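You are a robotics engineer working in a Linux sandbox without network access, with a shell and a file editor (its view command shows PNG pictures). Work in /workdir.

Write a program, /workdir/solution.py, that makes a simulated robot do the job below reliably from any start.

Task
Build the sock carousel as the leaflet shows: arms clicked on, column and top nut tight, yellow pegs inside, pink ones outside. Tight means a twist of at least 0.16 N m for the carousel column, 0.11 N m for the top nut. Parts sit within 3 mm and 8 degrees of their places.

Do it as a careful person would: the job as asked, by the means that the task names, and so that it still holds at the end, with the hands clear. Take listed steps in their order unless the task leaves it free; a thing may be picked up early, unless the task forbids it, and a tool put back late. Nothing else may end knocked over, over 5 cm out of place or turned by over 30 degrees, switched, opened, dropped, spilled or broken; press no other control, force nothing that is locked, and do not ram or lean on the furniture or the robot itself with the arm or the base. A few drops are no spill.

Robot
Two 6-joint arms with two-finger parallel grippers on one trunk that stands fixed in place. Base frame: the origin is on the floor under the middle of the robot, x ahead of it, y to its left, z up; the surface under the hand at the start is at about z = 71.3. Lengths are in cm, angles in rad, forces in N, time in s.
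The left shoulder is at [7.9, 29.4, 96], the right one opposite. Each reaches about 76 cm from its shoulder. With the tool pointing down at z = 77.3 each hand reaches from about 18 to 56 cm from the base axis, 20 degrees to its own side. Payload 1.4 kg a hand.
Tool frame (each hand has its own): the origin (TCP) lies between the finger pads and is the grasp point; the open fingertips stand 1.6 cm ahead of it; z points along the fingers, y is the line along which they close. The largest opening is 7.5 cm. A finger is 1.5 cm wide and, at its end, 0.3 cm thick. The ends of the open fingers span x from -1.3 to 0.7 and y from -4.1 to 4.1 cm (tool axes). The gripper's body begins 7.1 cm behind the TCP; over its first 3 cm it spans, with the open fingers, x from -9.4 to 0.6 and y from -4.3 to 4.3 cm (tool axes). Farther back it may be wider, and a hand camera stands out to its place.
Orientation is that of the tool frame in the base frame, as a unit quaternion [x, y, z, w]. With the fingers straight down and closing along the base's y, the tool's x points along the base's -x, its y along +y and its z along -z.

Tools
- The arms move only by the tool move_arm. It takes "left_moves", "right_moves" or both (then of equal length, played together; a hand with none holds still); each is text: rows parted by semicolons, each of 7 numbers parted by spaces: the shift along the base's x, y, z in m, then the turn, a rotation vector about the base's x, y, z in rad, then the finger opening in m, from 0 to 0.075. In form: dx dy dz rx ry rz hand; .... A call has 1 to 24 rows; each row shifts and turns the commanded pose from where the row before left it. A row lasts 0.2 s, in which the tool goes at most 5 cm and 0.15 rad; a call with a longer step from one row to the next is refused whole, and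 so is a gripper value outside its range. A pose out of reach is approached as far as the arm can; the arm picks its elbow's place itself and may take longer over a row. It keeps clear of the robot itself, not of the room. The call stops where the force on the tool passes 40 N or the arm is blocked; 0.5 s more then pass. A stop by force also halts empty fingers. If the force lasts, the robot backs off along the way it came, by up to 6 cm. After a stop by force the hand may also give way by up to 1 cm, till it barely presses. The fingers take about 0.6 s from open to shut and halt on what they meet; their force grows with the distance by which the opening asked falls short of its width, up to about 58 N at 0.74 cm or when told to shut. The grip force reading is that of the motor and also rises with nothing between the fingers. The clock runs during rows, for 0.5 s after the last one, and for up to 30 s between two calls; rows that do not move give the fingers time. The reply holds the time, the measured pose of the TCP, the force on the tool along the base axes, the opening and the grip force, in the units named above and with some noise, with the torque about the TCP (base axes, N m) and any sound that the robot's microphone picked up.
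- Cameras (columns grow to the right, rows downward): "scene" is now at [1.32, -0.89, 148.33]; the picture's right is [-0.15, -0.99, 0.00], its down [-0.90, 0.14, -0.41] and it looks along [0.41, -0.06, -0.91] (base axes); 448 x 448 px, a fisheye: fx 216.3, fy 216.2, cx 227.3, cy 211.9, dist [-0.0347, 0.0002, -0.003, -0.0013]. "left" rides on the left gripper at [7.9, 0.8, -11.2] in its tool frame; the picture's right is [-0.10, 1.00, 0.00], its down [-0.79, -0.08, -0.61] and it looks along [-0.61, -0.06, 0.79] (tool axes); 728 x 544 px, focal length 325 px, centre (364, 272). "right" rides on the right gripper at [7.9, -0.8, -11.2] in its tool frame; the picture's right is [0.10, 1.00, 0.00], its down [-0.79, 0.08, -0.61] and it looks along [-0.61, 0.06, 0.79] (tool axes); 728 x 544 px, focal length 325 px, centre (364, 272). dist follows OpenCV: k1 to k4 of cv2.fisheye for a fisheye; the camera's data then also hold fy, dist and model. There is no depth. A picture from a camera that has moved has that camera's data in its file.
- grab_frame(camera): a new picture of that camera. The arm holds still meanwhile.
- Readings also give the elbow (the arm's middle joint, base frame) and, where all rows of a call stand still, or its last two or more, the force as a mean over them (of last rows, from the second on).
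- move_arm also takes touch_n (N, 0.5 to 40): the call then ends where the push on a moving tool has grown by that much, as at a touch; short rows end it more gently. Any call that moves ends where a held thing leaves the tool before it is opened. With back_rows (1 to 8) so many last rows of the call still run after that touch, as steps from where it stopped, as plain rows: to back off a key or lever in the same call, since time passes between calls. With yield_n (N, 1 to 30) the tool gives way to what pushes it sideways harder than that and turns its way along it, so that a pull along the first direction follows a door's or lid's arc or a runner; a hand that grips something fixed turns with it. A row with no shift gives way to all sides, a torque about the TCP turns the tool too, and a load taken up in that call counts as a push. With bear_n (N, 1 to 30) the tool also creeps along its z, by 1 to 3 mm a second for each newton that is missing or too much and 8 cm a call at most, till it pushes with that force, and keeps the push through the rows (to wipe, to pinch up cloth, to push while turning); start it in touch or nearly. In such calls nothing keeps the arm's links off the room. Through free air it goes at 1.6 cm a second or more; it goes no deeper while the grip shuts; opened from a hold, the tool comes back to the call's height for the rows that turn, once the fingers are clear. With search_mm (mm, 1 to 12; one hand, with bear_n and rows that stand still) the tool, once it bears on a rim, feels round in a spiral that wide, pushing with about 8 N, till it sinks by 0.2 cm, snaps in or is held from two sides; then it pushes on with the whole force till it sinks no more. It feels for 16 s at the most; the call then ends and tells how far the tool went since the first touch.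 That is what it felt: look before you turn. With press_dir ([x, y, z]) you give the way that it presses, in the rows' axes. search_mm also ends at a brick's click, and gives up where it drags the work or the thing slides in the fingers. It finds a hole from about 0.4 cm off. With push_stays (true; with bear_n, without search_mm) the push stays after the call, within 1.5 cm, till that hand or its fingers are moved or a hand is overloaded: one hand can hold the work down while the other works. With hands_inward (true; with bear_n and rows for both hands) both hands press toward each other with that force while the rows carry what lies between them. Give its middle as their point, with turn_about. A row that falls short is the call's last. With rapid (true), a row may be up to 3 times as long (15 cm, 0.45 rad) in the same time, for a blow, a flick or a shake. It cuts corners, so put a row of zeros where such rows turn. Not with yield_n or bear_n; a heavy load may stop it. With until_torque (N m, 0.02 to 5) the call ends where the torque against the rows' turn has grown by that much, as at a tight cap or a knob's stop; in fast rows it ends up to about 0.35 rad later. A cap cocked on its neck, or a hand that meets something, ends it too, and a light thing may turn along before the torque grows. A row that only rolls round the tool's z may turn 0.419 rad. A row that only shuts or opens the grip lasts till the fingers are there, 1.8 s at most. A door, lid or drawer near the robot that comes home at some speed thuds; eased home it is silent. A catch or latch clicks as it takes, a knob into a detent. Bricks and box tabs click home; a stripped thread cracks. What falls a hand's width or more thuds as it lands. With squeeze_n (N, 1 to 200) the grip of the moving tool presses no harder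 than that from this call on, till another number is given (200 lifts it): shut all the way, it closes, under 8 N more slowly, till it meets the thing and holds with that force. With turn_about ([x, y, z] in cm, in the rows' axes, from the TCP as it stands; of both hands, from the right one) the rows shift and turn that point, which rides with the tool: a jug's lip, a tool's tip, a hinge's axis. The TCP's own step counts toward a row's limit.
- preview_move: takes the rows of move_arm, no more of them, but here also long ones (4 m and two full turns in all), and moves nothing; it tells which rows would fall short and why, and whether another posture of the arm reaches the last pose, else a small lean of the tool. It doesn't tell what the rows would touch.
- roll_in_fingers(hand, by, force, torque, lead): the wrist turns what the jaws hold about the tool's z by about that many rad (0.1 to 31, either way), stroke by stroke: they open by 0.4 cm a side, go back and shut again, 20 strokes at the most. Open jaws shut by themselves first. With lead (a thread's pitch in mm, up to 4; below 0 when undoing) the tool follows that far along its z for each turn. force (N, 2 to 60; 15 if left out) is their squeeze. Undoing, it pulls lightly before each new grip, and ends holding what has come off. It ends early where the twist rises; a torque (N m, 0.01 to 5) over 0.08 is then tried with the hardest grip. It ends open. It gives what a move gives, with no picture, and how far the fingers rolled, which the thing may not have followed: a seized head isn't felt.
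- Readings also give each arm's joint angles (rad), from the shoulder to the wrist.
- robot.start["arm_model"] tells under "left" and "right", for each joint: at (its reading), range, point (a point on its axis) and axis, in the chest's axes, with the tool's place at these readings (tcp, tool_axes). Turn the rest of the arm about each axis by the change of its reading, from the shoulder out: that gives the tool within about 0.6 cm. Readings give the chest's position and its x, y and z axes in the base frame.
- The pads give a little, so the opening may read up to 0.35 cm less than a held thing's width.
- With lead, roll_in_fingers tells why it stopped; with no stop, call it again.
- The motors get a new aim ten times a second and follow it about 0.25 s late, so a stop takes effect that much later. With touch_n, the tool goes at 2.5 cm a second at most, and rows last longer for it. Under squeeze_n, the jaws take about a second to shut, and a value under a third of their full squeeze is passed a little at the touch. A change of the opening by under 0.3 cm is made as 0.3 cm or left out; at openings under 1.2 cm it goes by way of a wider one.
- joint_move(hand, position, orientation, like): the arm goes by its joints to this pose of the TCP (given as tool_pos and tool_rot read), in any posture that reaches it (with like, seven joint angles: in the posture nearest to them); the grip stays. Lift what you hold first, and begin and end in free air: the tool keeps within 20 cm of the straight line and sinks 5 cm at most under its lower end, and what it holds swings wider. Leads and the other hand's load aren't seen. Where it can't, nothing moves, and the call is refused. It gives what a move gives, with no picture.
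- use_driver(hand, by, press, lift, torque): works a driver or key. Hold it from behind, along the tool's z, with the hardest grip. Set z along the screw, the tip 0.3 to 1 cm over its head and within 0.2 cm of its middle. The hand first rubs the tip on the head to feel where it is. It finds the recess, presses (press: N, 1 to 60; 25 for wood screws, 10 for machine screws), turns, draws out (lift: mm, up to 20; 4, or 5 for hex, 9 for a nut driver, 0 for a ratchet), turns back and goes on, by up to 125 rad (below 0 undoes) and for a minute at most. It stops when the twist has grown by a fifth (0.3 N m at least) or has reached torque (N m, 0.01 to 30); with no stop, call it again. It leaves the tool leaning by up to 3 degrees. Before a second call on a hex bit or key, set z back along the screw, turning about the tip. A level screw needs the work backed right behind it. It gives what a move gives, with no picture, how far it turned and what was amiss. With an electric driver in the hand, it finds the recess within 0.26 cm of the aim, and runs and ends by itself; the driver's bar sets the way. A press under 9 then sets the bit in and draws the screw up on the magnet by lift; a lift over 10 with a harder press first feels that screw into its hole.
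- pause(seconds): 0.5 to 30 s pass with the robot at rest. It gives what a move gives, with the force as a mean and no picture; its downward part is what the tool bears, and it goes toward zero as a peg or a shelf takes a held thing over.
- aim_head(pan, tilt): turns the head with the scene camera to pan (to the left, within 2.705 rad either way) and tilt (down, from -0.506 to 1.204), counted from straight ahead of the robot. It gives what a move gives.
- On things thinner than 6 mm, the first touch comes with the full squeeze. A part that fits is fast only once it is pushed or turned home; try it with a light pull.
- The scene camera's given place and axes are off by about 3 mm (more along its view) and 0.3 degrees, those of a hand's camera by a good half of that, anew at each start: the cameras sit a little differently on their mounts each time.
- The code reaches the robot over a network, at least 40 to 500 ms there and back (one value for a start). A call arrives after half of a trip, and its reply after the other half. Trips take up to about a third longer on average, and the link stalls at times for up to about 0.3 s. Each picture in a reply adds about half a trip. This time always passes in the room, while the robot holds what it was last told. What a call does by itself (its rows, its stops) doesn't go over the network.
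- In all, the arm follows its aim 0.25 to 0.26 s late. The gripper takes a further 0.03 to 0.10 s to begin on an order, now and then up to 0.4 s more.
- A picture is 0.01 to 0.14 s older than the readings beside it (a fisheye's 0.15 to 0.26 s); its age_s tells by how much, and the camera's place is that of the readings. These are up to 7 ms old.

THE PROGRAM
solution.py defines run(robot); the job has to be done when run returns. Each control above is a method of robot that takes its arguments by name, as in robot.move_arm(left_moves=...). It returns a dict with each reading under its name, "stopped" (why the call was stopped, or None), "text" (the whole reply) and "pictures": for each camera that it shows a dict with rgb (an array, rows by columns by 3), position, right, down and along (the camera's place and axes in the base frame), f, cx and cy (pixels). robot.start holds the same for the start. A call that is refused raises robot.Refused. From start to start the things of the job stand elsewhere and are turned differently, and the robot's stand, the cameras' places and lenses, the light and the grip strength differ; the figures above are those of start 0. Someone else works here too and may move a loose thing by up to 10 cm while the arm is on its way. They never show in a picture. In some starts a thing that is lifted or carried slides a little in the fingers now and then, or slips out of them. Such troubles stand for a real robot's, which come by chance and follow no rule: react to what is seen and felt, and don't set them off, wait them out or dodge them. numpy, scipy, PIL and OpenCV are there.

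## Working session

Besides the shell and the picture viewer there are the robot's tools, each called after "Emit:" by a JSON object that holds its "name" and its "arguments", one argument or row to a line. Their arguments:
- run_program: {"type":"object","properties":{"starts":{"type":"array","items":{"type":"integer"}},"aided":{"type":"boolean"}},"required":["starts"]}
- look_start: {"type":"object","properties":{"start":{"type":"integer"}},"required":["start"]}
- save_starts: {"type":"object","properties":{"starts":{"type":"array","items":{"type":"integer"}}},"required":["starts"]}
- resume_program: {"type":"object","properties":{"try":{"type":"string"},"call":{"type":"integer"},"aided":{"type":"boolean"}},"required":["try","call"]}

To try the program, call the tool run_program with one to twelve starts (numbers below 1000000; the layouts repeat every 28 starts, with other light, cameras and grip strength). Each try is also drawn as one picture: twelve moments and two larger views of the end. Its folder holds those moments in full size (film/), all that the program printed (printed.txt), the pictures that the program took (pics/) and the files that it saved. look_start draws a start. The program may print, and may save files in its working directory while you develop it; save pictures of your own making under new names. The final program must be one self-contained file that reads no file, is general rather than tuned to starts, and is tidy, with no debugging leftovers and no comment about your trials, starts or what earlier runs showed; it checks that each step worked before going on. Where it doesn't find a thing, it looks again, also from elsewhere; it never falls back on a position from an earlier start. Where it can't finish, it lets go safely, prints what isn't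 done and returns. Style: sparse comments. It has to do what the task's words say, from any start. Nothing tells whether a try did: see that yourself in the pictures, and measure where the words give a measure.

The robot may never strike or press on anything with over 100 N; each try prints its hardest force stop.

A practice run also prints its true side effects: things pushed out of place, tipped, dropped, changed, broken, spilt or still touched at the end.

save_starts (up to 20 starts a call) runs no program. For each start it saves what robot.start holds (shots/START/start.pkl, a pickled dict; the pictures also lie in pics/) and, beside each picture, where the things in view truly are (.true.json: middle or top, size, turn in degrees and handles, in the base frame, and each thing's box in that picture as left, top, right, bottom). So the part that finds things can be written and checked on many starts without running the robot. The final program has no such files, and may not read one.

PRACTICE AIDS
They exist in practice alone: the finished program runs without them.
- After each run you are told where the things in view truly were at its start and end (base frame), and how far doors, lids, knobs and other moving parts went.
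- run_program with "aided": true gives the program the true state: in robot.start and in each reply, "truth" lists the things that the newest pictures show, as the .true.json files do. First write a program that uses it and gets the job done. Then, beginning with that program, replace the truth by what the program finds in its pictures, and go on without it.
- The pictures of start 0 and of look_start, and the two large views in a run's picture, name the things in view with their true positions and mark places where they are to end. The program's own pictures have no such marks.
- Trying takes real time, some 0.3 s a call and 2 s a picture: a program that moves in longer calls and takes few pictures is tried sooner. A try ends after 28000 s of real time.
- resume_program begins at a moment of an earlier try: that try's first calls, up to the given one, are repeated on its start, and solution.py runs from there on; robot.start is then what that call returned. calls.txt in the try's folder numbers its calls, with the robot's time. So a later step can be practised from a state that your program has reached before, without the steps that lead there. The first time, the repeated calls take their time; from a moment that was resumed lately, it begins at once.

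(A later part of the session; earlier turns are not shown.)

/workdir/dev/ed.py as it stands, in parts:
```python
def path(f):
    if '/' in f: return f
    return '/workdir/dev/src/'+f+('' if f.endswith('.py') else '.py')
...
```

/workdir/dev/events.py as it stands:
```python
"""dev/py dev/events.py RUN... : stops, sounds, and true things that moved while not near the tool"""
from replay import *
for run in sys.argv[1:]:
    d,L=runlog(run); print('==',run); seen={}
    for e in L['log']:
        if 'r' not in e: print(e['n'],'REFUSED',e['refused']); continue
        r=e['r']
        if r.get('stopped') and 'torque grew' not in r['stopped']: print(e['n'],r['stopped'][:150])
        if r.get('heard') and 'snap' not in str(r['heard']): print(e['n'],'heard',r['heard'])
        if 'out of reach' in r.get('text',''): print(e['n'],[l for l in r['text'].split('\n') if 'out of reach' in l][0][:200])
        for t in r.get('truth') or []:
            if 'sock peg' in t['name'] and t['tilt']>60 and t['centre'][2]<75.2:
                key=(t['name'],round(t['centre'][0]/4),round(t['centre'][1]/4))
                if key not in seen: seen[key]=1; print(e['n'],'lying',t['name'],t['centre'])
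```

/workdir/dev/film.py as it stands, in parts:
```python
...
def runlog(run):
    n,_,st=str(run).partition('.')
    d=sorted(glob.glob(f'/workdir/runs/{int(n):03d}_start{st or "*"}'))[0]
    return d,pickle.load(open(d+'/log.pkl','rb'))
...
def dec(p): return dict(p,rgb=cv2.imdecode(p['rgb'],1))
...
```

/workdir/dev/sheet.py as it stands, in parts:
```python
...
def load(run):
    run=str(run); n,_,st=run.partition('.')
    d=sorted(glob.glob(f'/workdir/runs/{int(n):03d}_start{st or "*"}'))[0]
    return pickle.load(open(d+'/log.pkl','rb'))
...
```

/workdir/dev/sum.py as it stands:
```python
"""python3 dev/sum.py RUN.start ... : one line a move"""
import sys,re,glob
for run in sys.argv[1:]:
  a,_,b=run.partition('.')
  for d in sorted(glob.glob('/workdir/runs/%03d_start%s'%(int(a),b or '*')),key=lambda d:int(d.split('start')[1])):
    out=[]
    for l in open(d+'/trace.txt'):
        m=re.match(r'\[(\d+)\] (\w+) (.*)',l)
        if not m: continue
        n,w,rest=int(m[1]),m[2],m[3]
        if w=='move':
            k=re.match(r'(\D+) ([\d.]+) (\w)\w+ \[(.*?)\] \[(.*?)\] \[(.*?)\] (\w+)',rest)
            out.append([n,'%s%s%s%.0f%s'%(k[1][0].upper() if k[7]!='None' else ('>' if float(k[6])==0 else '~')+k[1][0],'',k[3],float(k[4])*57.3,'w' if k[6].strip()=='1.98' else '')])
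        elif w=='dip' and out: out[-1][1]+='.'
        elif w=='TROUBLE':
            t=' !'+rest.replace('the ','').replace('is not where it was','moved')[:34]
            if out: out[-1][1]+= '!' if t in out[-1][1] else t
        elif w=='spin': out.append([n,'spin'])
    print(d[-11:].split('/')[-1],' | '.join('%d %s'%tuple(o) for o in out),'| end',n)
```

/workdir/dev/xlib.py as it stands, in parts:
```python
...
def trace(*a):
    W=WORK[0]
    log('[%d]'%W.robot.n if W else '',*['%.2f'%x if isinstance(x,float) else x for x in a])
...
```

Emit:
{"name": "run_program", "arguments": {
  "starts": [35,12,19,15],
  "aided": true
}}

```text
start 35: the program ran to its end; ended at 272 s after 203 calls; force stops 0; side effects: none; picture: runs/056_start35/film.png
truly, at the start (base frame, cm): weighted carousel foot middle [36.9, 9.7, 75.8], turned -64.0 degrees; carousel hub middle [59.1, 3.0, 75.1], turned -53.0 degrees; carousel arm middle [36.1, -6.7, 74.5], turned -49.0 degrees; carousel arm middle [33.6, -9.8, 74.5], turned 137.0 degrees; carousel arm middle [44.3, -5.6, 74.5], turned -48.0 degrees; carousel arm middle [50.7, -2.9, 74.5], turned -40.0 degrees; yellow sock peg middle [47.4, -14.7, 76.0], turned 51.0 degrees; yellow sock peg middle [53.1, -24.0, 76.6], turned -145.0 degrees; yellow sock peg middle [62.9, -6.0, 76.6], turned 48.0 degrees; yellow sock peg middle [41.3, -14.1, 76.6], turned -18.0 degrees; pink sock peg middle [56.7, 9.3, 76.6], turned -54.0 degrees; pink sock peg middle [64.1, -24.3, 76.6], turned 108.0 degrees; pink sock peg middle [48.1, -25.2, 76.6], turned -1.0 degrees; pink sock peg middle [18.8, 6.9, 76.6], turned -45.0 degrees; carousel column middle [50.2, 15.6, 75.6], turned 94.0 degrees; top nut middle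 [72.0, -8.5, 75.0], turned 165.0 degrees
truly, at the end (base frame, cm): weighted carousel foot middle [36.9, 9.7, 75.8], turned -64.0 degrees; carousel hub middle [59.1, 3.0, 75.1], turned -53.0 degrees; carousel arm middle [36.1, -6.7, 74.5], turned -49.0 degrees; carousel arm middle [33.6, -9.8, 74.5], turned 137.0 degrees; carousel arm middle [44.3, -5.6, 74.5], turned -48.0 degrees; carousel arm middle [51.0, -3.1, 74.5], turned -60.0 degrees; yellow sock peg middle [47.4, -14.7, 76.0], turned 51.0 degrees; yellow sock peg middle [41.3, -14.1, 76.6], turned -18.0 degrees; pink sock peg middle [48.1, -25.2, 76.6], turned -1.0 degrees; pink sock peg middle [18.8, 6.9, 76.6], turned -45.0 degrees; carousel column middle [50.2, 15.6, 75.6], turned 94.0 degrees; top nut middle [72.0, -8.5, 75.0], turned 165.0 degrees; crank arm middle [16.4, 28.2, 75.4], turned -45.0 degrees; crank grip middle [24.0, 30.4, 75.7], turned 135.0 degrees; peg block middle [54.4, -15.6, 75.2], turned -45.0 degrees; carousel leaflet middle [62.1, 22.5, 87.3], turned -45.0 degrees
Trying again: the fingers do not get round the pink peg
Trying again: the fingers do not get round the pink peg
Trying again: the fingers do not get round the pink peg
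Trying again: the fingers do not get round the pink peg
Trying again: the fingers do not get round the pink peg
Trying again: the fingers do not get round the pink peg
Trying again: the fingers do not get round the pink peg
Trying again: the fingers do not get round the pink peg
Traceback (most recent call last):
  File "solution.py", line 2731, in run
    W.build()
    ~~~~~~~^^
  File "solution.py", line 2535, in build
    if self.attempt(self.next_step):
       ~~~~~~~~~~~~^^^^^^^^^^^^^^^^
  File "solution.py", line 2504, in attempt
    raise Trouble('too many setbacks')
<run_path>.Trouble: too many setbacks

start 12: the program ran to its end; ended at 1593 s after 777 calls; force stops 0; side effects: none; picture: runs/056_start12/film.png
truly, at the start (base frame, cm): weighted carousel foot middle [31.2, 19.4, 75.8], turned -52.0 degrees; carousel hub middle [56.7, 4.2, 75.1], turned -25.0 degrees; carousel arm middle [34.8, -3.0, 74.5], turned -32.0 degrees; carousel arm middle [61.6, -22.4, 74.5], turned 156.0 degrees; carousel arm middle [40.6, 2.2, 74.5], turned -38.0 degrees; carousel arm middle [46.5, 2.2, 74.5], turned -44.0 degrees; yellow sock peg middle [61.5, -11.7, 76.6], turned -99.0 degrees; yellow sock peg middle [48.9, -5.6, 76.6], turned -93.0 degrees; yellow sock peg middle [71.9, 3.7, 76.6], turned -62.0 degrees; yellow sock peg middle [44.1, -5.0, 76.6], turned -125.0 degrees; pink sock peg middle [22.8, 4.0, 76.6], turned 27.0 degrees; pink sock peg middle [48.6, 8.4, 76.6], turned -110.0 degrees; pink sock peg middle [45.9, 13.8, 76.6], turned 20.0 degrees; pink sock peg middle [24.9, 8.7, 76.6], turned -132.0 degrees; carousel column middle [51.1, 12.7, 79.9], turned 133.0 degrees; top nut middle [64.4, -2.6, 75.0], turned 66.0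 degrees
truly, at the end (base frame, cm): weighted carousel foot middle [32.4, 18.2, 75.8], turned -63.0 degrees; carousel hub middle [32.4, 18.2, 85.8], turned 121.0 degrees; carousel arm middle [29.3, 23.3, 86.4], turned 122.0 degrees; carousel arm middle [35.4, 13.0, 86.4], turned -61.0 degrees; carousel arm middle [37.6, 21.3, 86.4], turned 30.0 degrees; carousel arm middle [27.3, 15.2, 86.4], turned -150.0 degrees; yellow sock peg middle [29.3, 23.3, 85.6], turned -58.0 degrees; yellow sock peg middle [35.4, 13.1, 85.6], turned -60.0 degrees; yellow sock peg middle [73.2, 1.7, 74.8], turned -10.0 degrees; yellow sock peg middle [27.3, 15.2, 85.6], turned -150.0 degrees; pink sock peg middle [22.8, 4.0, 76.6], turned 27.0 degrees; pink sock peg middle [48.6, 8.4, 76.6], turned -110.0 degrees; pink sock peg middle [45.9, 13.8, 76.6], turned 20.0 degrees; carousel column middle [32.4, 18.2, 82.1], turned -146.0 degrees; top nut middle [32.4, 18.2, 88.0], turned 89.0 degrees; crank grip middle [20.5, 33.9, 75.7], turned 135.0 degrees
Trying again: the carousel is not where it was
Trying again: the yellow peg is held too much askew
Trying again: the fingers do not get round the yellow peg
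Trying again: the fingers do not get round the yellow peg
Trying again: the yellow peg is not held properly
Trying again: no hand can take hold of the yellow peg
Trying again: no hand can take hold of the yellow peg
Trying again: no hand can take hold of the yellow peg
Trying again: no hand can take hold of the yellow peg
Trying again: no hand can take hold of the yellow peg
Trying again: no hand can take hold of the yellow peg
Trying again: no hand can take hold of the yellow peg
Trying again: no hand can take hold of the yellow peg
Traceback (most recent call last):
  File "solution.py", line 2731, in run
    W.build()
    ~~~~~~~^^
  File "solution.py", line 2535, in build
    if self.attempt(self.next_step):
       ~~~~~~~~~~~~^^^^^^^^^^^^^^^^
  File "solution.py", line 2504, in attempt
    raise Trouble('too many setbacks')
<run_path>.Trouble: too many setbacks

start 19: the program ran to its end; ended at 1731 s after 1016 calls; force stops 0; side effects: none; picture: runs/056_start19/film.png
truly, at the start (base frame, cm): weighted carousel foot middle [37.2, 22.4, 75.8], turned -28.0 degrees; carousel hub middle [59.9, 6.8, 75.1], turned -40.0 degrees; carousel arm middle [40.7, -6.7, 74.5], turned -58.0 degrees; carousel arm middle [43.4, 0.7, 74.5], turned -47.0 degrees; carousel arm middle [51.8, 16.2, 74.5], turned -46.0 degrees; carousel arm middle [46.7, 4.9, 74.5], turned 140.0 degrees; yellow sock peg middle [65.7, 3.1, 76.6], turned -159.0 degrees; yellow sock peg middle [64.8, -18.7, 76.6], turned -14.0 degrees; yellow sock peg middle [67.5, -4.8, 76.6], turned -127.0 degrees; yellow sock peg middle [45.3, -17.2, 76.6], turned -170.0 degrees; pink sock peg middle [62.4, -15.1, 76.6], turned -146.0 degrees; pink sock peg middle [45.6, 12.2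, 76.6], turned 6.0 degrees; pink sock peg middle [54.7, -19.0, 76.6], turned 97.0 degrees; carousel column middle [33.1, 3.1, 75.6], turned -113.0 degrees; top nut middle [73.6, -2.3, 75.0], turned -66.0 degrees; peg block middle [54.4, -8.5, 75.2], turned -45.0 degrees
truly, at the end (base frame, cm): weighted carousel foot middle [37.2, 22.3, 75.8], turned -28.0 degrees; carousel arm middle [36.7, 16.4, 86.4], turned -94.0 degrees; carousel arm middle [37.8, -4.1, 74.5], turned 150.0 degrees; yellow sock peg middle [65.7, 3.1, 76.6], turned -159.0 degrees; yellow sock peg middle [64.8, -18.7, 76.6], turned -14.0 degrees; yellow sock peg middle [67.5, -4.8, 76.6], turned -127.0 degrees; yellow sock peg middle [45.3, -17.2, 76.6], turned -170.0 degrees; pink sock peg middle [62.4, -15.1, 76.6], turned -146.0 degrees; pink sock peg middle [38.0, 1.2, 74.8], turned -90.0 degrees; pink sock peg middle [54.7, -19.0, 76.6], turned 97.0 degrees; pink sock peg middle [51.7, -1.7, 74.6], turned 151.0 degrees; top nut middle [73.6, -2.3, 75.0], turned -66.0 degrees; peg block middle [54.4, -8.5, 75.2], turned -45.0 degrees; carousel leaflet middle [62.6, 27.6, 87.3], turned -44.0 degrees
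Trying again: the left arm was stopped: stopped in row 1 (left hand): the held thing left the tool; the commanded pose is now the measured one
Trying again: the arm does not click
Trying again: the left arm was stopped: stopped in row 7 (left hand): the held thing left the tool; the commanded pose is now the measured one
Trying again: the arm does not click
Trying again: the fingers do not get round the arm
Trying again: the arm is not held properly
Trying again: the arm is not where it was
Trying again: the arm does not click
Trying again: the arm does not click
Trying again: the arm does not click
Trying again: the arm does not click
Trying again: the arm does not click
Trying again: the arm does not click
Trying again: the arm does not click
Trying again: the arm is not where it was
Traceback (most recent call last):
  File "solution.py", line 2731, in run
    W.build()
    ~~~~~~~^^
  File "solution.py", line 2535, in build
    if self.attempt(self.next_step):
       ~~~~~~~~~~~~^^^^^^^^^^^^^^^^
  File "solution.py", line 2504, in attempt
    raise Trouble('too many setbacks')
<run_path>.Trouble: too many setbacks

start 15: the program ran to its end; ended at 1726 s after 1096 calls; force stops 0; side effects: none; picture: runs/056_start15/film.png
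truly, at the start (base frame, cm): weighted carousel foot middle [35.2, 22.9, 75.8], turned -81.0 degrees; carousel hub middle [60.0, 6.7, 75.1], turned -46.0 degrees; carousel arm middle [41.5, -8.6, 74.5], turned -107.0 degrees; carousel arm middle [36.4, 4.2, 74.5], turned 127.0 degrees; carousel arm middle [47.4, 0.7, 74.5], turned 130.0 degrees; carousel arm middle [49.4, 7.0, 74.5], turned -47.0 degrees; yellow sock peg middle [47.4, 15.5, 76.6], turned -94.0 degrees; yellow sock peg middle [57.0, 15.4, 76.6], turned 11.0 degrees; yellow sock peg middle [54.7, 11.1, 76.6], turned -52.0 degrees; pink sock peg middle [61.2, -20.8, 76.6], turned 35.0 degrees; pink sock peg middle [54.9, -22.9, 76.6], turned -23.0 degrees; pink sock peg middle [50.7, -19.8, 76.6], turned 146.0 degrees; pink sock peg middle [29.2, 3.7, 76.6], turned -154.0 degrees; carousel column middle [71.0, -7.6, 75.6], turned 81.0 degrees; top nut middle [65.4, 1.0, 75.0], turned 125.0 degrees; crank grip middle [24.0, 37.5, 75.7], turned 135.0 degrees
truly, at the end (base frame, cm): weighted carousel foot middle [35.2, 22.9, 75.8], turned -82.0 degrees; carousel arm middle [31.8, 18.0, 86.4], turned -125.0 degrees; carousel arm middle [40.1, 19.5, 86.4], turned -35.0 degrees; carousel arm middle [38.5, 27.9, 86.4], turned 57.0 degrees; carousel arm middle [30.2, 26.2, 86.4], turned 147.0 degrees; yellow sock peg middle [31.8, 18.1, 85.6], turned -126.0 degrees; yellow sock peg middle [40.1, 19.5, 85.6], turned 145.0 degrees; yellow sock peg middle [30.2, 26.2, 85.6], turned 147.0 degrees; pink sock peg middle [43.1, 17.4, 85.6], turned 144.0 degrees; pink sock peg middle [29.7, 15.0, 85.6], turned -127.0 degrees; pink sock peg middle [27.2, 28.2, 85.6], turned -34.0 degrees; carousel column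 middle [35.2, 22.9, 82.1], turned -144.0 degrees; top nut middle [35.2, 22.9, 88.0], turned 112.0 degrees; thumb nut middle [22.3, 48.4, 74.7], turned 135.0 degrees; winch bridge middle [4.6, 49.9, 74.4], turned -45.0 degrees; crank grip middle [24.0, 37.5, 75.7], turned 135.0 degrees
Trying again: the carousel is not where it was
```

```bash
cd /workdir; python3 dev/sum.py 56 | cut -c1-900; grep -E "move |pick miss|confirm|TROUBLE" runs/056_start35/trace.txt | cut -c1-170 | head -30; dev/py dev/moved.py 56.35 56.12 56.19 56.15 | cut -c1-200; dev/py dev/events.py 56.35 56.12 56.19 56.15 | cut -c1-170 | head -60
```

```text
056_start12 45 ~pr10 | 63 Cl0. | 162 Hl20. | 193 Al10. | 229 Ar20. | 270 spin | 280 Ar30. | 311 spin | 322 Ar20. | 355 Nr40.. !carousel moved | 479 Yl30. | 506 Yr20... | 582 Yr40 !yellow peg is held too much askew | 610 ~yr66w !fingers do not get round yellow pe | 618 ~yr66w !fingers do not get round yellow pe | 625 ~yr66w !yellow peg is not held properly | 636 ~yl25w | 662 ~yr47w | 688 ~yr35 | 711 ~yr47w | 731 Yl10.. !no hand can take hold of yellow pe!!!!!!! | end 777
056_start15 49 ~pr20 | 74 ~yr30 | 95 ~cr130 | 116 Cl68... | 225 Hl30. | 255 Al0. | 281 Al30. | 304 ~al10 | 325 Al0. | 371 ~ar10 | 395 Al0. | 421 Nl46. | 539 Yl20 !carousel moved | 567 Yl10. | 609 Yl20. | 644 Yr30..... | 733 Yl-15. | 766 Pr20......... | 953 Pl10. | 987 spin | 994 Pr20. | 1035 spin | 1045 Pr20. | end 1094
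056_start19 42 ~al10 | 65 ~al30 !left arm was stopped: stopped in r | 84 ~al10 | 108 Cl75...... | 270 Hl30. | 304 ~pl20 | 325 Al10.. !arm does not click !left arm was stopped: stopped in r | 365 ~al10 | 389 Al10. !arm does not click | 427 ~ar30 | 451 Al10. | 487 Al10. | 522 Al10. | 557 Ar46 !fingers do not get round arm | 568 Ar46 !arm is not held properly | 581 spin | 592 Ar40 !arm moved | 600 ~ar30 | 620 Al0. !arm does not click | 661 spin | 668 Al0.. !arm does not click | 723 Al0.. !arm does not click | 796 spin | 803 Al0. !arm does not click | 840 Al10. !arm does not click | 895 Al0. !arm does not click | 947 spin | 954 spin | 961 spin | 968 Al30. !arm does not click | 1007 spin | 1014 Al30 !arm moved | end 1016
056_start35 43 ~al30 | 66 ~pl-15w !fingers do not get round pink peg | 84 ~pl-15w !fingers do not get round pink peg | 102 ~pl-15 !fingers do not get round pink peg | 120 ~pl-15 !fingers do not get round pink peg | 136 ~pl-15 !fingers do not get round pink peg | 154 ~pl-15 !fingers do not get round pink peg | 172 ~pl-15 !fingers do not get round pink peg | 188 ~pl-15 !fingers do not get round pink peg | end 203
[43] move arm 3.24 left [0.52] [0.14] [1.8] None [50.14 -2.98 74.49]
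[48] confirm arm 0.99 118.00 1.00 1.00 [-0.32  0.45 -0.1   0.    0.    0.01] [ 0.02 -0.01 -0.02]
[51] confirm arm 0.99 142.00 1.00 1.00 [-0.04 -0.2   0.06 -0.   -0.   -0.01] [-0.08  0.08  0.06]
[52] pick miss [ 0.11 -0.17  0.12 -0.   -0.   -0.01]
[66] move pink peg 10.26 left [-0.26] [1.07] [1.98] None [18.18  6.76 76.65]
[68] confirm pink peg 0.86 29.99 0.99 1.00 [-0.13  0.11  0.02  0.    0.    0.03] [ 0.    0.   -0.01]
[75] confirm pink peg 0.89 39.44 0.96 1.00 [-0.07  0.01 -0.06 -0.    0.   -0.02] [ 0.01  0.   -0.06]
[83] pick miss [-0.83 -0.33 -2.18  0.    0.01 -0.01]
[83] TROUBLE the fingers do not get round the pink peg
[84] move pink peg 9.47 left [-0.26] [1.07] [1.98] None [18.19  6.77 76.65]
[86] confirm pink peg 0.87 32.03 0.98 1.00 [-0.11  0.13 -0.03  0.    0.    0.02] [ 0.  0. -0.]
[93] confirm pink peg 0.90 37.24 0.98 1.00 [ 0.01 -0.13 -0.01 -0.    0.   -0.05] [ 0.    0.   -0.01]
[101] pick miss [-0.59 -0.8  -3.53 -0.01 -0.02 -0.03]
[101] TROUBLE the fingers do not get round the pink peg
[102] move pink peg 10.97 left [-0.26] [0.32] [1.38] None [18.19  6.77 76.64]
[104] confirm pink peg 0.89 28.06 0.99 1.00 [-0.03 -0.14 -0.09  0.   -0.    0.05] [-0.  0.  0.]
[111] confirm pink peg 0.87 35.30 0.96 1.00 [ 0.09  0.08  0.04 -0.    0.   -0.1 ] [-0.01  0.    0.04]
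[119] pick miss [-0.24 -0.29 -3.13 -0.02 -0.02 -0.07]
[119] TROUBLE the fingers do not get round the pink peg
[120] move pink peg 10.99 left [-0.26] [0.32] [1.38] None [18.18  6.76 76.65]
[122] confirm pink peg 0.81 25.10 0.99 1.00 [ 0.07 -0.15 -0.13  0.   -0.    0.03] [ 0.   -0.   -0.03]
[127] confirm pink peg 0.91 36.54 0.97 1.00 [-0.19  0.22  0.06  0.    0.   -0.06] [-0.01  0.    0.06]
[135] pick miss [-0.27  0.04 -1.01 -0.01 -0.   -0.04]
[135] TROUBLE the fingers do not get round the pink peg
[136] move pink peg 10.97 left [-0.26] [0.32] [1.38] None [18.18  6.75 76.65]
[138] confirm pink peg 0.96 27.07 0.99 1.00 [-0.    0.    0.03 -0.   -0.   -0.02] [ 0.   -0.   -0.01]
[145] confirm pink peg 0.81 33.25 0.99 0.99 [-0.01 -0.06  0.04 -0.    0.   -0.04] [-0.01  0.    0.04]
[153] pick miss [-0.48 -0.5  -3.25 -0.04 -0.02 -0.03]
[153] TROUBLE the fingers do not get round the pink peg
[154] move pink peg 10.97 left [-0.26] [0.32] [1.38] None [18.18  6.75 76.65]
56.12 call 280 thumb nut [22.8, 40.8, 74.7] tilt 0 was None at None during ['arm']
56.12 call 336 thumb nut [18.7, 44.9, 74.7] tilt 0 was [22.8 40.8 74.7] at 307 during ['arm']
56.12 call 601 weighted carousel foot [32.4, 18.2, 75.8] tilt 0 was [31.2 19.4 75.8] at 598 during ['yellow peg']
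56.19 call 118 thumb nut [26.4, 44.3, 74.7] tilt 0 was None at None during ['column']
56.19 call 441 thumb nut [22.3, 48.4, 74.7] tilt 0 was [26.4 44.3 74.7] at 196 during ['arm']
56.19 call 563 pink sock peg [50.5, -2.8, 74.6] tilt 85 was [49.3 -4.4 76.6] at 561 during ['arm']
56.19 call 570 pink sock peg [51.1, -2.1, 74.6] tilt 85 was [50.5 -2.8 74.6] at 563 during ['arm']
56.19 call 581 pink sock peg [51.7, -1.7, 74.6] tilt 85 was [51.1 -2.1 74.6] at 572 during ['arm']
56.15 call 106 crank arm [16.4, 35.2, 75.4] tilt 0 was None at None during ['column']
== 56.35
69 left hand out of reach, approached as far as the arm can: row 5 (row 5: the arm would meet the robot's body; short by 0.7 cm and 0.0 rad)
71 left hand out of reach, approached as far as the arm can: row 1 (row 1: the arm would meet the robot's body; short by 1.0 cm and 0.017 rad)
73 left hand out of reach, approached as far as the arm can: row 1 (row 1: the arm would meet the robot's body; short by 1.2 cm and 0.035 rad)
76 left hand out of reach, approached as far as the arm can: row 1 (row 1: the arm would meet the robot's body; short by 1.6 cm and 0.035 rad)
78 left hand out of reach, approached as far as the arm can: row 1 (row 1: the arm would meet the robot's body; short by 1.6 cm and 0.035 rad)
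80 left hand out of reach, approached as far as the arm can: row 1 (row 1: the arm would meet the robot's body; short by 1.8 cm and 0.035 rad)
82 left hand out of reach, approached as far as the arm can: row 1 (row 1: the arm would meet the robot's body; short by 1.9 cm and 0.052 rad)
87 left hand out of reach, approached as far as the arm can: row 2 (row 2: the arm would meet the robot's body; short by 0.5 cm and 0.0 rad)
89 left hand out of reach, approached as far as the arm can: row 1 (row 1: the arm would meet the robot's body; short by 1.2 cm and 0.017 rad)
91 left hand out of reach, approached as far as the arm can: row 1 (row 1: the arm would meet the robot's body; short by 1.7 cm and 0.035 rad)
94 left hand out of reach, approached as far as the arm can: row 1 (row 1: the arm would meet the robot's body; short by 1.9 cm and 0.035 rad)
96 left hand out of reach, approached as far as the arm can: row 1 (row 1: the arm would meet the robot's body; short by 2.1 cm and 0.035 rad)
98 left hand out of reach, approached as far as the arm can: row 1 (row 1: the arm would meet the robot's body; short by 2.2 cm and 0.035 rad)
100 left hand out of reach, approached as far as the arm can: row 1 (row 1: the arm would meet the robot's body; short by 2.1 cm and 0.035 rad)
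105 left hand out of reach, approached as far as the arm can: row 1 (row 1: the arm would meet the robot's body; short by 0.4 cm and 0.017 rad)
107 left hand out of reach, approached as far as the arm can: row 1 (row 1: the arm would meet the robot's body; short by 0.3 cm and 0.017 rad)
109 left hand out of reach, approached as far as the arm can: row 1 (row 1: the arm would meet the robot's body; short by 1.7 cm and 0.052 rad)
112 left hand out of reach, approached as far as the arm can: row 1 (row 1: the arm would meet the robot's body; short by 2.0 cm and 0.052 rad)
114 left hand out of reach, approached as far as the arm can: row 1 (row 1: the arm would meet the robot's body; short by 2.2 cm and 0.052 rad)
116 left hand out of reach, approached as far as the arm can: row 1 (row 1: the arm would meet the robot's body; short by 2.0 cm and 0.052 rad)
118 left hand out of reach, approached as far as the arm can: row 1 (row 1: the arm would meet the robot's body; short by 2.2 cm and 0.07 rad)
123 left hand out of reach, approached as far as the arm can: row 3 (row 3: the arm would meet the robot's body; short by 0.7 cm and 0.017 rad)
128 left hand out of reach, approached as far as the arm can: row 1 (row 1: the arm would meet the robot's body; short by 0.6 cm and 0.017 rad)
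130 left hand out of reach, approached as far as the arm can: row 1 (row 1: the arm would meet the robot's body; short by 2.0 cm and 0.052 rad)
132 left hand out of reach, approached as far as the arm can: row 1 (row 1: the arm would meet the robot's body; short by 2.3 cm and 0.052 rad)
134 left hand out of reach, approached as far as the arm can: row 1 (row 1: the arm would meet the robot's body; short by 2.5 cm and 0.07 rad)
139 left hand out of reach, approached as far as the arm can: row 1 (row 1: the arm would meet the robot's body; short by 0.5 cm and 0.0 rad)
141 left hand out of reach, approached as far as the arm can: row 1 (row 1: the arm would meet the robot's body; short by 1.7 cm and 0.035 rad)
143 left hand out of reach, approached as far as the arm can: row 1 (row 1: the arm would meet the robot's body; short by 1.8 cm and 0.035 rad)
146 left hand out of reach, approached as far as the arm can: row 1 (row 1: the arm would meet the robot's body; short by 1.8 cm and 0.035 rad)
148 left hand out of reach, approached as far as the arm can: row 1 (row 1: the arm would meet the robot's body; short by 1.9 cm and 0.035 rad)
150 left hand out of reach, approached as far as the arm can: row 1 (row 1: the arm would meet the robot's body; short by 1.8 cm and 0.052 rad)
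152 left hand out of reach, approached as far as the arm can: row 1 (row 1: the arm would meet the robot's body; short by 1.9 cm and 0.052 rad)
157 left hand out of reach, approached as far as the arm can: row 1 (row 1: the arm would meet the robot's body; short by 0.7 cm and 0.035 rad)
159 left hand out of reach, approached as far as the arm can: row 1 (row 1: the arm would meet the robot's body; short by 1.5 cm and 0.052 rad)
161 left hand out of reach, approached as far as the arm can: row 1 (row 1: the arm would meet the robot's body; short by 1.4 cm and 0.035 rad)
164 left hand out of reach, approached as far as the arm can: row 1 (row 1: the arm would meet the robot's body; short by 1.7 cm and 0.035 rad)
166 left hand out of reach, approached as far as the arm can: row 1 (row 1: the arm would meet the robot's body; short by 1.9 cm and 0.035 rad)
168 left hand out of reach, approached as far as the arm can: row 1 (row 1: the arm would meet the robot's body; short by 2.3 cm and 0.052 rad)
170 left hand out of reach, approached as far as the arm can: row 1 (row 1: the arm would meet the robot's body; short by 2.0 cm and 0.052 rad)
175 left hand out of reach, approached as far as the arm can: row 3 (row 3: the arm would meet the robot's body; short by 0.7 cm and 0.0 rad)
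180 left hand out of reach, approached as far as the arm can: row 1 (row 1: the arm would meet the robot's body; short by 1.6 cm and 0.035 rad)
182 left hand out of reach, approached as far as the arm can: row 1 (row 1: the arm would meet the robot's body; short by 1.6 cm and 0.035 rad)
184 left hand out of reach, approached as far as the arm can: row 1 (row 1: the arm would meet the robot's body; short by 2.2 cm and 0.052 rad)
186 left hand out of reach, approached as far as the arm can: row 1 (row 1: the arm would meet the robot's body; short by 2.2 cm and 0.052 rad)
191 left hand out of reach, approached as far as the arm can: row 1 (row 1: the arm would meet the robot's body; short by 0.7 cm and 0.017 rad)
196 left hand out of reach, approached as far as the arm can: row 1 (row 1: the arm would meet the robot's body; short by 1.0 cm and 0.035 rad)
198 left hand out of reach, approached as far as the arm can: row 1 (row 1: the arm would meet the robot's body; short by 2.0 cm and 0.052 rad)
200 left hand out of reach, approached as far as the arm can: row 1 (row 1: the arm would meet the robot's body; short by 2.4 cm and 0.07 rad)
202 left hand out of reach, approached as far as the arm can: row 1 (row 1: the arm would meet the robot's body; short by 2.3 cm and 0.07 rad)
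== 56.12
607 lying yellow sock peg [42.5, -6.9, 74.6]
633 lying yellow sock peg [73.2, 1.7, 74.8]
652 lying yellow sock peg [39.9, 2.0, 75.1]
685 lying yellow sock peg [46.3, 4.1, 74.6]
717 lying yellow sock peg [40.3, 2.1, 74.6]
== 56.19
74 stopped in row 1 (left hand): the held thing left the tool; the commanded pose is now the measured one
322 lying pink sock peg [38.0, 1.2, 74.8]
```

```bash
cd /workdir && awk '{n=substr($1,2)+0; if((n>=325&&n<=365)||(n>=400&&n<=427)||(n>=465&&n<=487)||(n>=635&&n<=661))print}' runs/056_start19/trace.txt | grep -v "  miss\|  land\|confirm" | cut -c1-210
```

```text
[325] move arm 2.45 left [0.17] [0.02] [1.8] 0 [49.93  4.91 74.49]
[331] pick miss [-0.07  0.13 -0.12  0.    0.01  0.  ]
[335]    held 0.93 77.00 [-3.83 -0.03  2.46]
   [335] met 0.82/101 0.75/173 dz -0.01 spun [ 0.03 -0.06 -0.03] [-0. -0. -9.] [(-8.0, 0)] SKEW seen 0.5 true 0 ERR arm lean 10 along -0.23 prior -0.30 lat 0.08
[341]    held 0.87 77.00 [-3.83 -0.03  2.46]
   [341] met 0.83/107 0.71/163 dz -0.05 spun [ 0.01 -0.07 -0.01] [ 0.  -0.  -8.8] [(-8.0, 0)] SKEW seen -0.9 true -1 ERR arm lean 10 along -0.26 prior -0.32 lat 0.09
[344]    held 0.95 77.00 [-3.82 -0.03  2.45]
   [344] met 0.77/111 0.69/161 dz -0.02 spun [ 0.02 -0.06 -0.02] [-0.  -0.  -8.9] [(-8.0, 0)] SKEW seen 1.3 true 1 ERR arm lean 10 along -0.26 prior -0.31 lat 0.06
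[345] dip -0.15 [-3.1  0.5  6.8] [([43.4, 21.5, 87.3], -7.0, 180, 86.8)]
   [346] met 0.81/112 0.75/153 dz -0.07 spun [ 0.05 -0.06 -0.01] [-0.   0.  -8.9] [(-8.0, 1)] SKEW seen 1.4 true 1 ERR arm lean 10 along -0.29 prior -0.34 lat 0.08
[346] sunk -0.19 [-0.02  0.01  0.03] [ 0.06 -0.01  0.19]
[348]    held 0.89 79.00 [-3.82 -0.02  2.45]
   [348] met 0.84/112 0.75/159 dz -0.02 spun [ 0.02 -0.05 -0.02] [-0.   0.  -9.1] [(-8.0, 0)] SKEW seen 1.6 true 1 ERR arm lean 10 along -0.26 prior -0.31 lat 0.04
[349]    held 0.90 78.00 [-3.82 -0.03  2.46]
   [349] met 0.85/112 0.71/159 dz -0.04 spun [ 0.02 -0.06 -0.01] [-0.  -0.  -9.3] [(-8.0, 0)] SKEW seen 1.9 true 1 ERR arm lean 10 along -0.27 prior -0.32 lat 0.04
[350] dip 0.77 [-3.4  0.4 -0.6] [([43.0, 21.5, 86.3], -7.0, 178, 85.6)]
   [351] met 0.82/120 0.69/150 dz -0.03 spun [-0.05 -0.02 -0.04] [-0.  -0.  -9.6] [(-9.0, 0)] SKEW seen 2.2 true 2 ERR arm lean 10 along -0.27 prior -0.32 lat 0.04
[351] sunk 0.61 [-0.15  0.03  0.18] [-0.18  0.06 -0.61]
[351] square [ 0.    0.    0.   -0.05 -1.05 -1.51] [-3.4  0.4 -0.6]
   [354] met 0.83/116 0.70/153 dz -0.03 spun [-0.04 -0.   -0.03] [ 0.  -0.  -8.6] [(-8.0, 0)] SKEW seen 0.5 true 0 ERR arm lean 10 along -0.26 prior -0.32 lat 0.03
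[354] square [ 0.    0.    0.   -0.06 -1.05 -0.34] [-1.7  0.6  0.4]
[355] push 6 [ 0.4  1.7 12.2] 
[356] push 12 [ 1.   0.7 18. ] 
[357] push 17 [ 1.5  1.  24.4] 
[358] push 22 [ 1.1 -0.2 27.9] 
[359] push 27 [-3.   1.1 30.7] 
[360] push 32 [ 0.9  0.  31.4] 
[361] TROUBLE the arm does not click
[363] TROUBLE the left arm was stopped: stopped in row 7 (left hand): the held thing left the tool; the commanded pose is now the measured one
[365] move arm 2.79 left [0.17] [0.02] [1.8] None [45.32  8.82 74.5 ]
[402]    held 0.83 87.00 [-3.57  0.05  2.69]
   [402] met 0.79/110 0.77/157 dz -0.05 spun [ 0.04 -0.05 -0.01] [ 0.  -0.  -7.8] [(-7.0, 0)] SKEW seen 1.4 true 1 ERR arm lean 10 along -0.17 prior -0.17 lat 0.02
[404]    held 0.85 86.00 [-3.59  0.05  2.7 ]
   [404] met 0.75/110 0.72/155 dz -0.01 spun [ 0.04 -0.04 -0.03] [-0.  -0.  -7.6] [(-7.0, 0)] SKEW seen 1.5 true 1 ERR arm lean 10 along -0.14 prior -0.16 lat 0.03
[405] dip 0.80 [-0.4  0.9  1.9] [([43.1, 21.6, 86.3], -6.0, 179, 85.7)]
   [406] met 0.80/116 0.64/154 dz -0.04 spun [0.   0.01 0.02] [-0.   0.  -7.5] [(-7.0, 1)] SKEW seen 1.4 true 1 ERR arm lean 10 along -0.14 prior -0.17 lat 0.02
[406] sunk 0.81 [-0.03  0.01  0.03] [-0.14 -0.01 -0.81]
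[406] square [ 0.    0.    0.    0.02 -0.6  -0.95] [-0.4  0.9  1.9]
[407] push 6 [ 1.8  0.7 11.4] 
[408] push 12 [-0.6  0.9 18.1] 
[409] push 17 [-1.8  1.3 22.3] 
[410] push 22 [-0.4  0.3 26.4] 
[411] push 27 [ 0.2 -0.8 25.5] 
[412] push 32 [ 0.9  0.5 30.6] 
[413] TROUBLE the arm does not click
[416]    held 0.94 85.00 [-3.52  0.    2.93]
[423] set down [([45.0, 11.3, 74.5], 30.0, 180, 74.0)]
[427] move arm 2.83 right [0.52] [0.14] [1.8] None [45.16 10.86 74.5 ]
[469]    held 0.89 174.00 [3.05 0.01 1.31]
   [469] met 0.85/64 0.72/56 dz -0.04 spun [-0.01 -0.04 -0.01] [ 0.  -0.  -7.5] [(-7.0, 0)] SKEW seen -0.7 true -1 ERR arm lean 10 along -0.17 prior -0.16 lat 0.05
[471]    held 0.90 174.00 [3.05 0.01 1.3 ]
   [471] met 0.76/74 0.79/54 dz -0.01 spun [-0.01  0.01 -0.04] [-0.  -0.  -7.4] [(-7.0, 0)] SKEW seen 0.6 true 0 ERR arm lean 10 along -0.12 prior -0.11 lat 0.06
[472] dip 0.73 [-0.8  0.1  3.5] [([31.2, 23.0, 86.6], 173.0, 1, 86.1)]
   [473] met 0.82/134 0.73/40 dz -0.05 spun [-0.01 -0.02 -0.03] [ 0.   0.  -8.4] [(-7.0, 1)] SKEW seen 1.6 true 0 ERR arm lean 10 along -0.12 prior -0.11 lat 0.09
[473] sunk 0.73 [-0.03  0.01  0.03] [-0.09 -0.03 -0.73]
[473] square [ 0.    0.    0.    0.01  0.56 -1.09] [-0.8  0.1  3.5]
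   [476] met 0.84/138 0.69/40 dz 0.01 spun [ 0.   -0.03 -0.03] [ 0.   0.  -7.1] [(-5.0, 0)] SKEW seen 2.5 true 1 ERR arm lean 10 along -0.08 prior -0.07 lat 0.10
[476] square [ 0.    0.    0.   -0.11  0.55 -1.77] [1.3 0.  1. ]
   [479] met 0.79/140 0.75/42 dz -0.06 spun [ 0.01 -0.01  0.  ] [-0.   0.  -1.4] [(0.0, 0)] SKEW seen 1.1 true 0 ERR arm lean 10 along -0.13 prior -0.12 lat 0.05
[479] square [ 0.    0.    0.   -0.24  0.49 -0.76] [ 0.6  0.3 -0.1]
[480] push 6 [ 0.5 -0.5 13.9] 
[481] push 12 [ 1.3  0.6 19.2] snap
   [483] met 0.78/143 0.70/38 dz -0.06 spun [-0.01 -0.    0.03] [-0.  -0.  -1.2] [(0.0, 0)] SKEW seen 0.8 true 0 ERR arm lean 10 along -0.15 prior -0.14 lat 0.07
[483] skew [0.   0.   0.84 0.  ]
[483] seated [-0.   -0.49  0.11 -0.01  0.02  0.14] [-0.2  0.3  4.3] [([31.2, 22.3, 86.4], 180.0, 0, 85.9)]
   [487] met 0.82/82 0.84/229 dz -0.03 spun [-0.04 -0.06  0.12] [-0.4 -2.8 -0.9] [(0.0, 3)] 
[487] inspect arm 2 0.07 met 0.99 141.00 colour 0.94 0.97
[487] move arm 2.62 left [0.17] [0.02] [1.8] 0 [40.89 -7.05 74.5 ]
[635]    held 0.94 164.00 [2.86 0.01 1.75]
   [635] met 0.74/73 0.89/227 dz 0.03 spun [ 0.05 -0.01  0.01] [ -0.3  -0.6 141.6] [(142.0, 0)] SKEW seen -0.1 true 0 ERR arm lean 0 along -0.03 prior -0.02 lat 0.04
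[638]    held 0.95 164.00 [2.86 0.01 1.75]
   [638] met 0.79/76 0.89/216 dz 0.03 spun [ 0.04  0.02 -0.01] [ -0.4  -0.6 141.6] [(142.0, 0)] SKEW seen -0.2 true 0 ERR arm lean 0 along -0.04 prior -0.03 lat 0.02
[639] dip 0.92 [-0.5  1.7  1.4] [([33.4, 17.6, 86.5], -128.0, 178, 85.9)]
   [640] met 0.79/115 0.89/181 dz 0.01 spun [-0.04  0.03  0.01] [ -0.5  -0.7 140.5] [(141.0, 0)] SKEW seen 0.9 true 1 ERR arm lean 0 along -0.01 prior -0.00 lat 0.07
[640] sunk 0.93 [-0.01 -0.02  0.03] [-0.03 -0.02 -0.93]
[640] square [ 0.    0.    0.    0.66  0.64 -0.64] [-0.5  1.7  1.4]
[641] push 6 [-1.   0.1  8.3] 
[642] push 12 [ 1.  -0.4 17.5] 
[643] push 17 [-3.4  1.4 20.1] 
[644] push 22 [-0.1 -0.3 23.5] 
[645] push 27 [ 0.5  1.1 26.9] 
[646] push 32 [-3.8 -0.6 32.3] 
[647] TROUBLE the arm does not click
[650]    held 0.93 164.00 [ 2.8  -0.    1.93]
[657] set down [([42.6, 8.4, 74.5], 150.0, 179, 74.0)]
[661] spin -0.52
```

```bash
cd /workdir && cat > /tmp/v.py <<'E'
import sys,pickle; sys.path.insert(0,'/workdir/dev')
import numpy as np, cv2
from film import runlog,dec
DB=pickle.load(open('/workdir/dev/truth.pkl','rb'))
print({s:[(t['name'],t['tilt']) for t in DB[s]['things'] if t.get('tilt',0)>5 and ('arm' in t['name'] and 'carousel' in t['name'] or 'hub' in t['name'] or 'top nut' in t['name'] or 'peg' in t['name'])] for s in range(28)})
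d,L=runlog('56.19')
ims=[]
for e in L['log']:
    if 64<=e['n']<=90 and 'r' in e:
        r=e['r']; print(e['n'],e['kind'],r.get('left_tool_pos'),r.get('left_gripper_width'),r.get('left_grip_force'),r.get('heard'),(r.get('stopped') or '')[:50],[(t['centre'],t['yaw'],t['tilt']) for t in r.get('truth') or [] if t['name']=='carousel arm' and t['centre'][1]>3] if e['kind']=='grab_frame' else '')
    if e['n'] in (330,471,638,341):
        if e['kind']=='grab_frame': ims.append(dec(e['r']['pictures']['left'])['rgb'][...,::-1])
print(len(ims))
cv2.imwrite('/workdir/dev/a.png',np.vstack([np.hstack(ims[:2]),np.hstack(ims[2:4])]))
E
dev/py /tmp/v.py | cut -c1-250
```

```text
{0: [], 1: [], 2: [], 3: [], 4: [], 5: [], 6: [], 7: [('yellow sock peg', 47)], 8: [], 9: [], 10: [], 11: [], 12: [], 13: [], 14: [], 15: [], 16: [], 17: [], 18: [], 19: [], 20: [], 21: [], 22: [], 23: [], 24: [], 25: [], 26: [], 27: []}
64 move_arm [26.54, 9.69, 80.96] 3.0 0.0 None  
65 grab_frame None None None None  [([51.8, 16.2, 74.5], -46.0, 0), ([27.0, 8.4, 74.5], 120.0, 0)]
66 move_arm [52.32, 16.52, 80.55] 3.7 0.0 None  
67 grab_frame None None None None  [([51.8, 16.2, 74.5], -46.0, 0), ([27.0, 8.4, 74.5], 120.0, 0)]
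68 move_arm [52.95, 14.61, 77.75] 3.7 0.1 None  
69 move_arm [53.11, 14.76, 77.69] 3.7 0.0 None  
70 grab_frame None None None None  [([51.8, 16.2, 74.5], -46.0, 0), ([27.0, 8.4, 74.5], 120.0, 0)]
71 move_arm [54.04, 14.21, 75.56] 3.7 0.1 None  
72 move_arm [54.26, 14.13, 75.66] 1.7 49.4 None  
73 move_arm [54.61, 14.07, 79.62] 1.77 0.6 None  
74 move_arm [54.25, 14.23, 79.62] 0.0 37.5 None stopped in row 1 (left hand): the held thing left  
75 move_arm [54.24, 14.22, 79.62] 3.0 0.1 None  
76 grab_frame None None None None  [([53.6, 15.2, 74.5], -23.0, 180), ([27.0, 8.4, 74.5], 120.0, 0)]
77 joint_move [54.25, 14.26, 79.61] 3.0 0.1 None  
78 move_arm [14.78, 48.58, 101.75] 3.0 0.1 None  
79 move_arm [12.71, 47.45, 102.28] 3.0 0.2 None  
80 grab_frame None None None None  [([53.6, 15.2, 74.5], -23.0, 180), ([27.0, 8.4, 74.5], 120.0, 0)]
81 joint_move [12.64, 47.24, 102.31] 3.0 0.1 None  
82 move_arm [12.63, 47.24, 102.31] 3.0 0.1 None  
83 move_arm [12.63, 47.23, 102.31] 3.0 0.0 None  
84 grab_frame None None None None  [([53.6, 15.2, 74.5], -23.0, 180), ([27.0, 8.4, 74.5], 120.0, 0)]
85 move_arm [12.63, 47.23, 102.31] 3.0 0.0 None  
86 move_arm [12.63, 47.23, 102.31] 3.0 0.1 None  
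87 joint_move [12.65, 47.29, 102.3] 3.0 0.0 None  
88 move_arm [50.83, 15.87, 81.76] 3.7 0.0 None  
89 grab_frame None None None None  [([53.6, 15.2, 74.5], -23.0, 180), ([27.0, 8.4, 74.5], 120.0, 0)]
90 move_arm [51.55, 16.48, 78.3] 3.7 0.0 None  
4
```

View /workdir/dev/a.png

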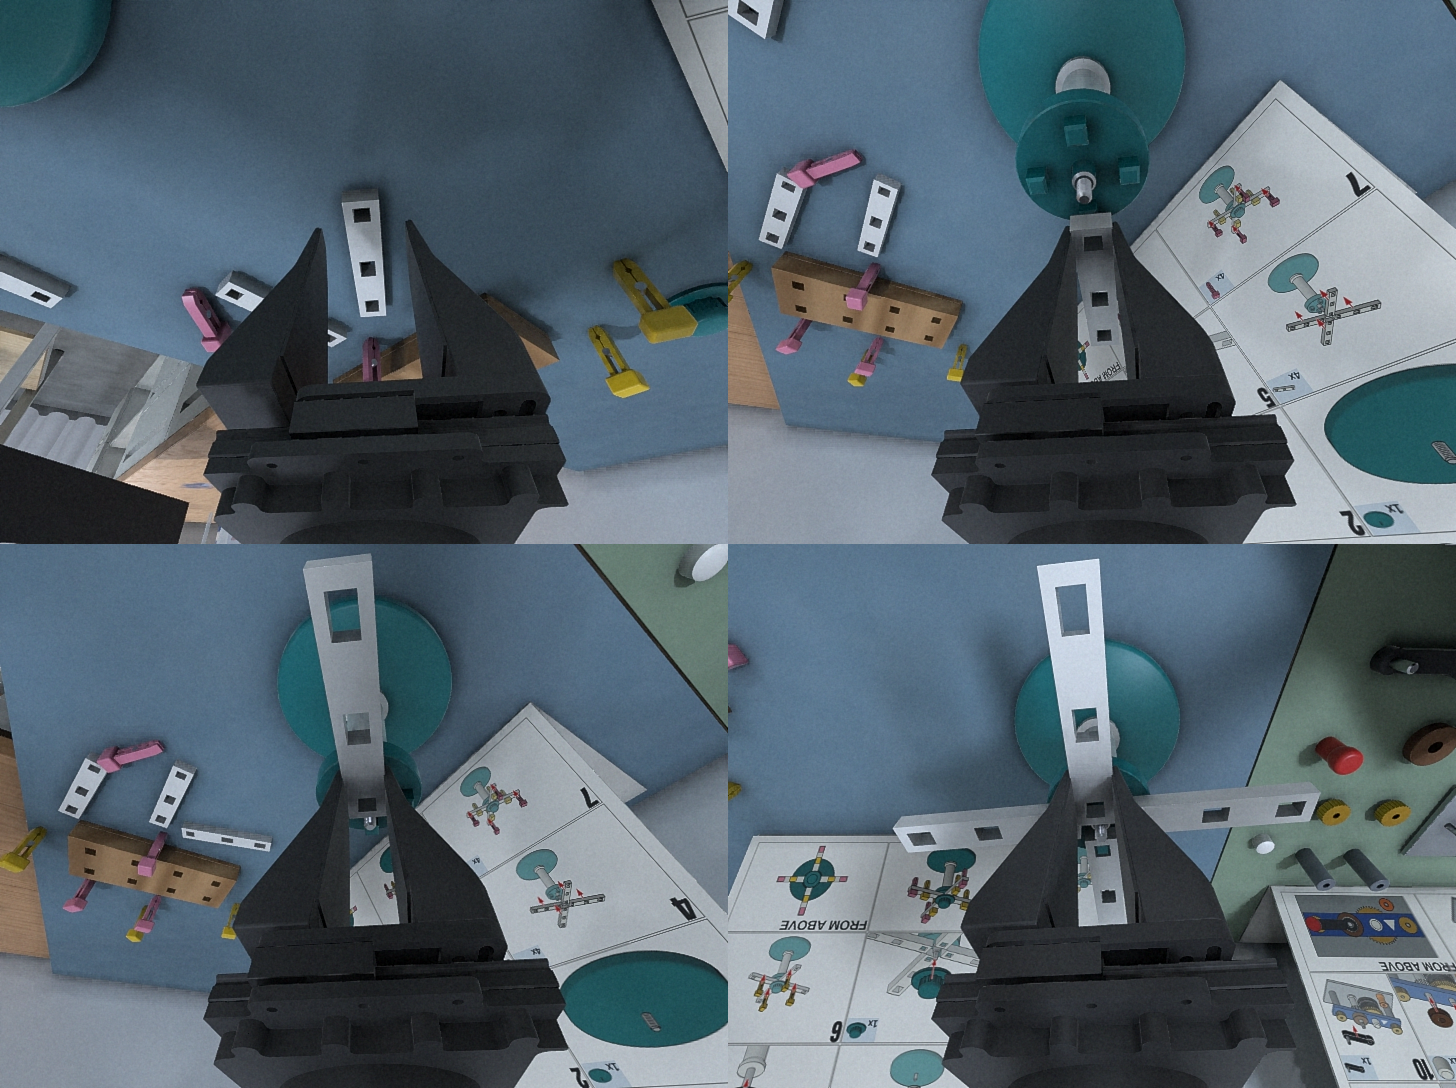

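```bash
cd /workdir && python3 - <<'E'
import glob,re,numpy as np
tot={}
for f in sorted(glob.glob('runs/0[45]*/trace.txt')):
    kind=None;out=[];last=None;n=0
    for l in open(f):
        m=re.match(r'\[(\d+)\] move (\w+) .*?(left|right) \[(.*?)\]',l)
        if m: kind=m.group(2); last=None; start=m.group(1); n+=1; tot[kind]=tot.get(kind,0)+1
        m=re.match(r'\[(\d+)\]    held (\S+) (\S+) \[(.*)\]',l)
        if m:
            v=np.array(m.group(4).split(),float)
            if last is not None and np.linalg.norm(v-last)>0.35: out.append('%s %s moved %.1f met %s'%(m.group(1),kind,np.linalg.norm(v-last),m.group(2)))
            last=v
        if 'TROUBLE' in l and ('left the tool' in l or 'not held' in l or 'askew' in l): out.append('%s %s(%s) %s'%(l.split()[0],kind,start,'LEFT' if 'left the tool' in l else l.split('TROUBLE')[1].strip()[-22:]))
    if out or n>8: print(f[5:-10],n,' | '.join(out)[:400])
print(tot)
E
cat > /tmp/v.py <<'E'
import sys,glob; sys.path.insert(0,'/workdir/dev')
from film import runlog
for f in sorted(glob.glob('/workdir/runs/05[0156]*')):
    run=f.split('/')[-1]; 
    try: d,L=runlog('%d.%s'%(int(run[:3]),run.split('start')[1]))
    except Exception as e: continue
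    out=[]
    for e in L['log']:
        if e['kind']=='move_arm' and 'r' in e:
            h='left' if 'left_moves' in e['kw'] else 'right'; r=e['r']
            if float(e['kw'][h+'_moves'].split()[-1])==0 and r[h+'_gripper_width']>0.8 and r[h+'_grip_force']<15: out.append((e['n'],r[h+'_gripper_width'],r[h+'_grip_force']))
    print(run,out[:12])
E
dev/py /tmp/v.py
```

```text
050_start3 9 757 pink moved 0.4 met 0.96
051_start0 20 [80] column(67) n is not held properly | [111] column(104) n is not held properly | [137] column(131) n is not held properly | [236] hub(234) LEFT
051_start2 16 
051_start4 24 1200 yellow moved 0.6 met 0.90
051_start6 23 
051_start8 19 
051_start9 17 
055_start11 19 
055_start22 22 [451] nut(417) t held as it should be
056_start12 19 598 yellow moved 0.8 met 0.86 | [598] yellow(582) is held too much askew | [633] yellow(625) g is not held properly
056_start15 21 
056_start19 25 [74] arm(65) LEFT | [363] arm(325) LEFT | [577] arm(568) m is not held properly | 998 arm moved 0.6 met 0.78
056_start35 9 
{'arm': 83, 'yellow': 60, 'pink': 53, 'column': 24, 'hub': 23, 'nut': 19}
050_start3 []
051_start0 []
051_start2 []
051_start4 []
051_start6 []
051_start8 []
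051_start9 []
055_start10 []
055_start11 []
055_start22 []
055_start7 []
056_start12 []
056_start15 []
056_start19 [(73, 1.77, 0.6)]
056_start35 []
```

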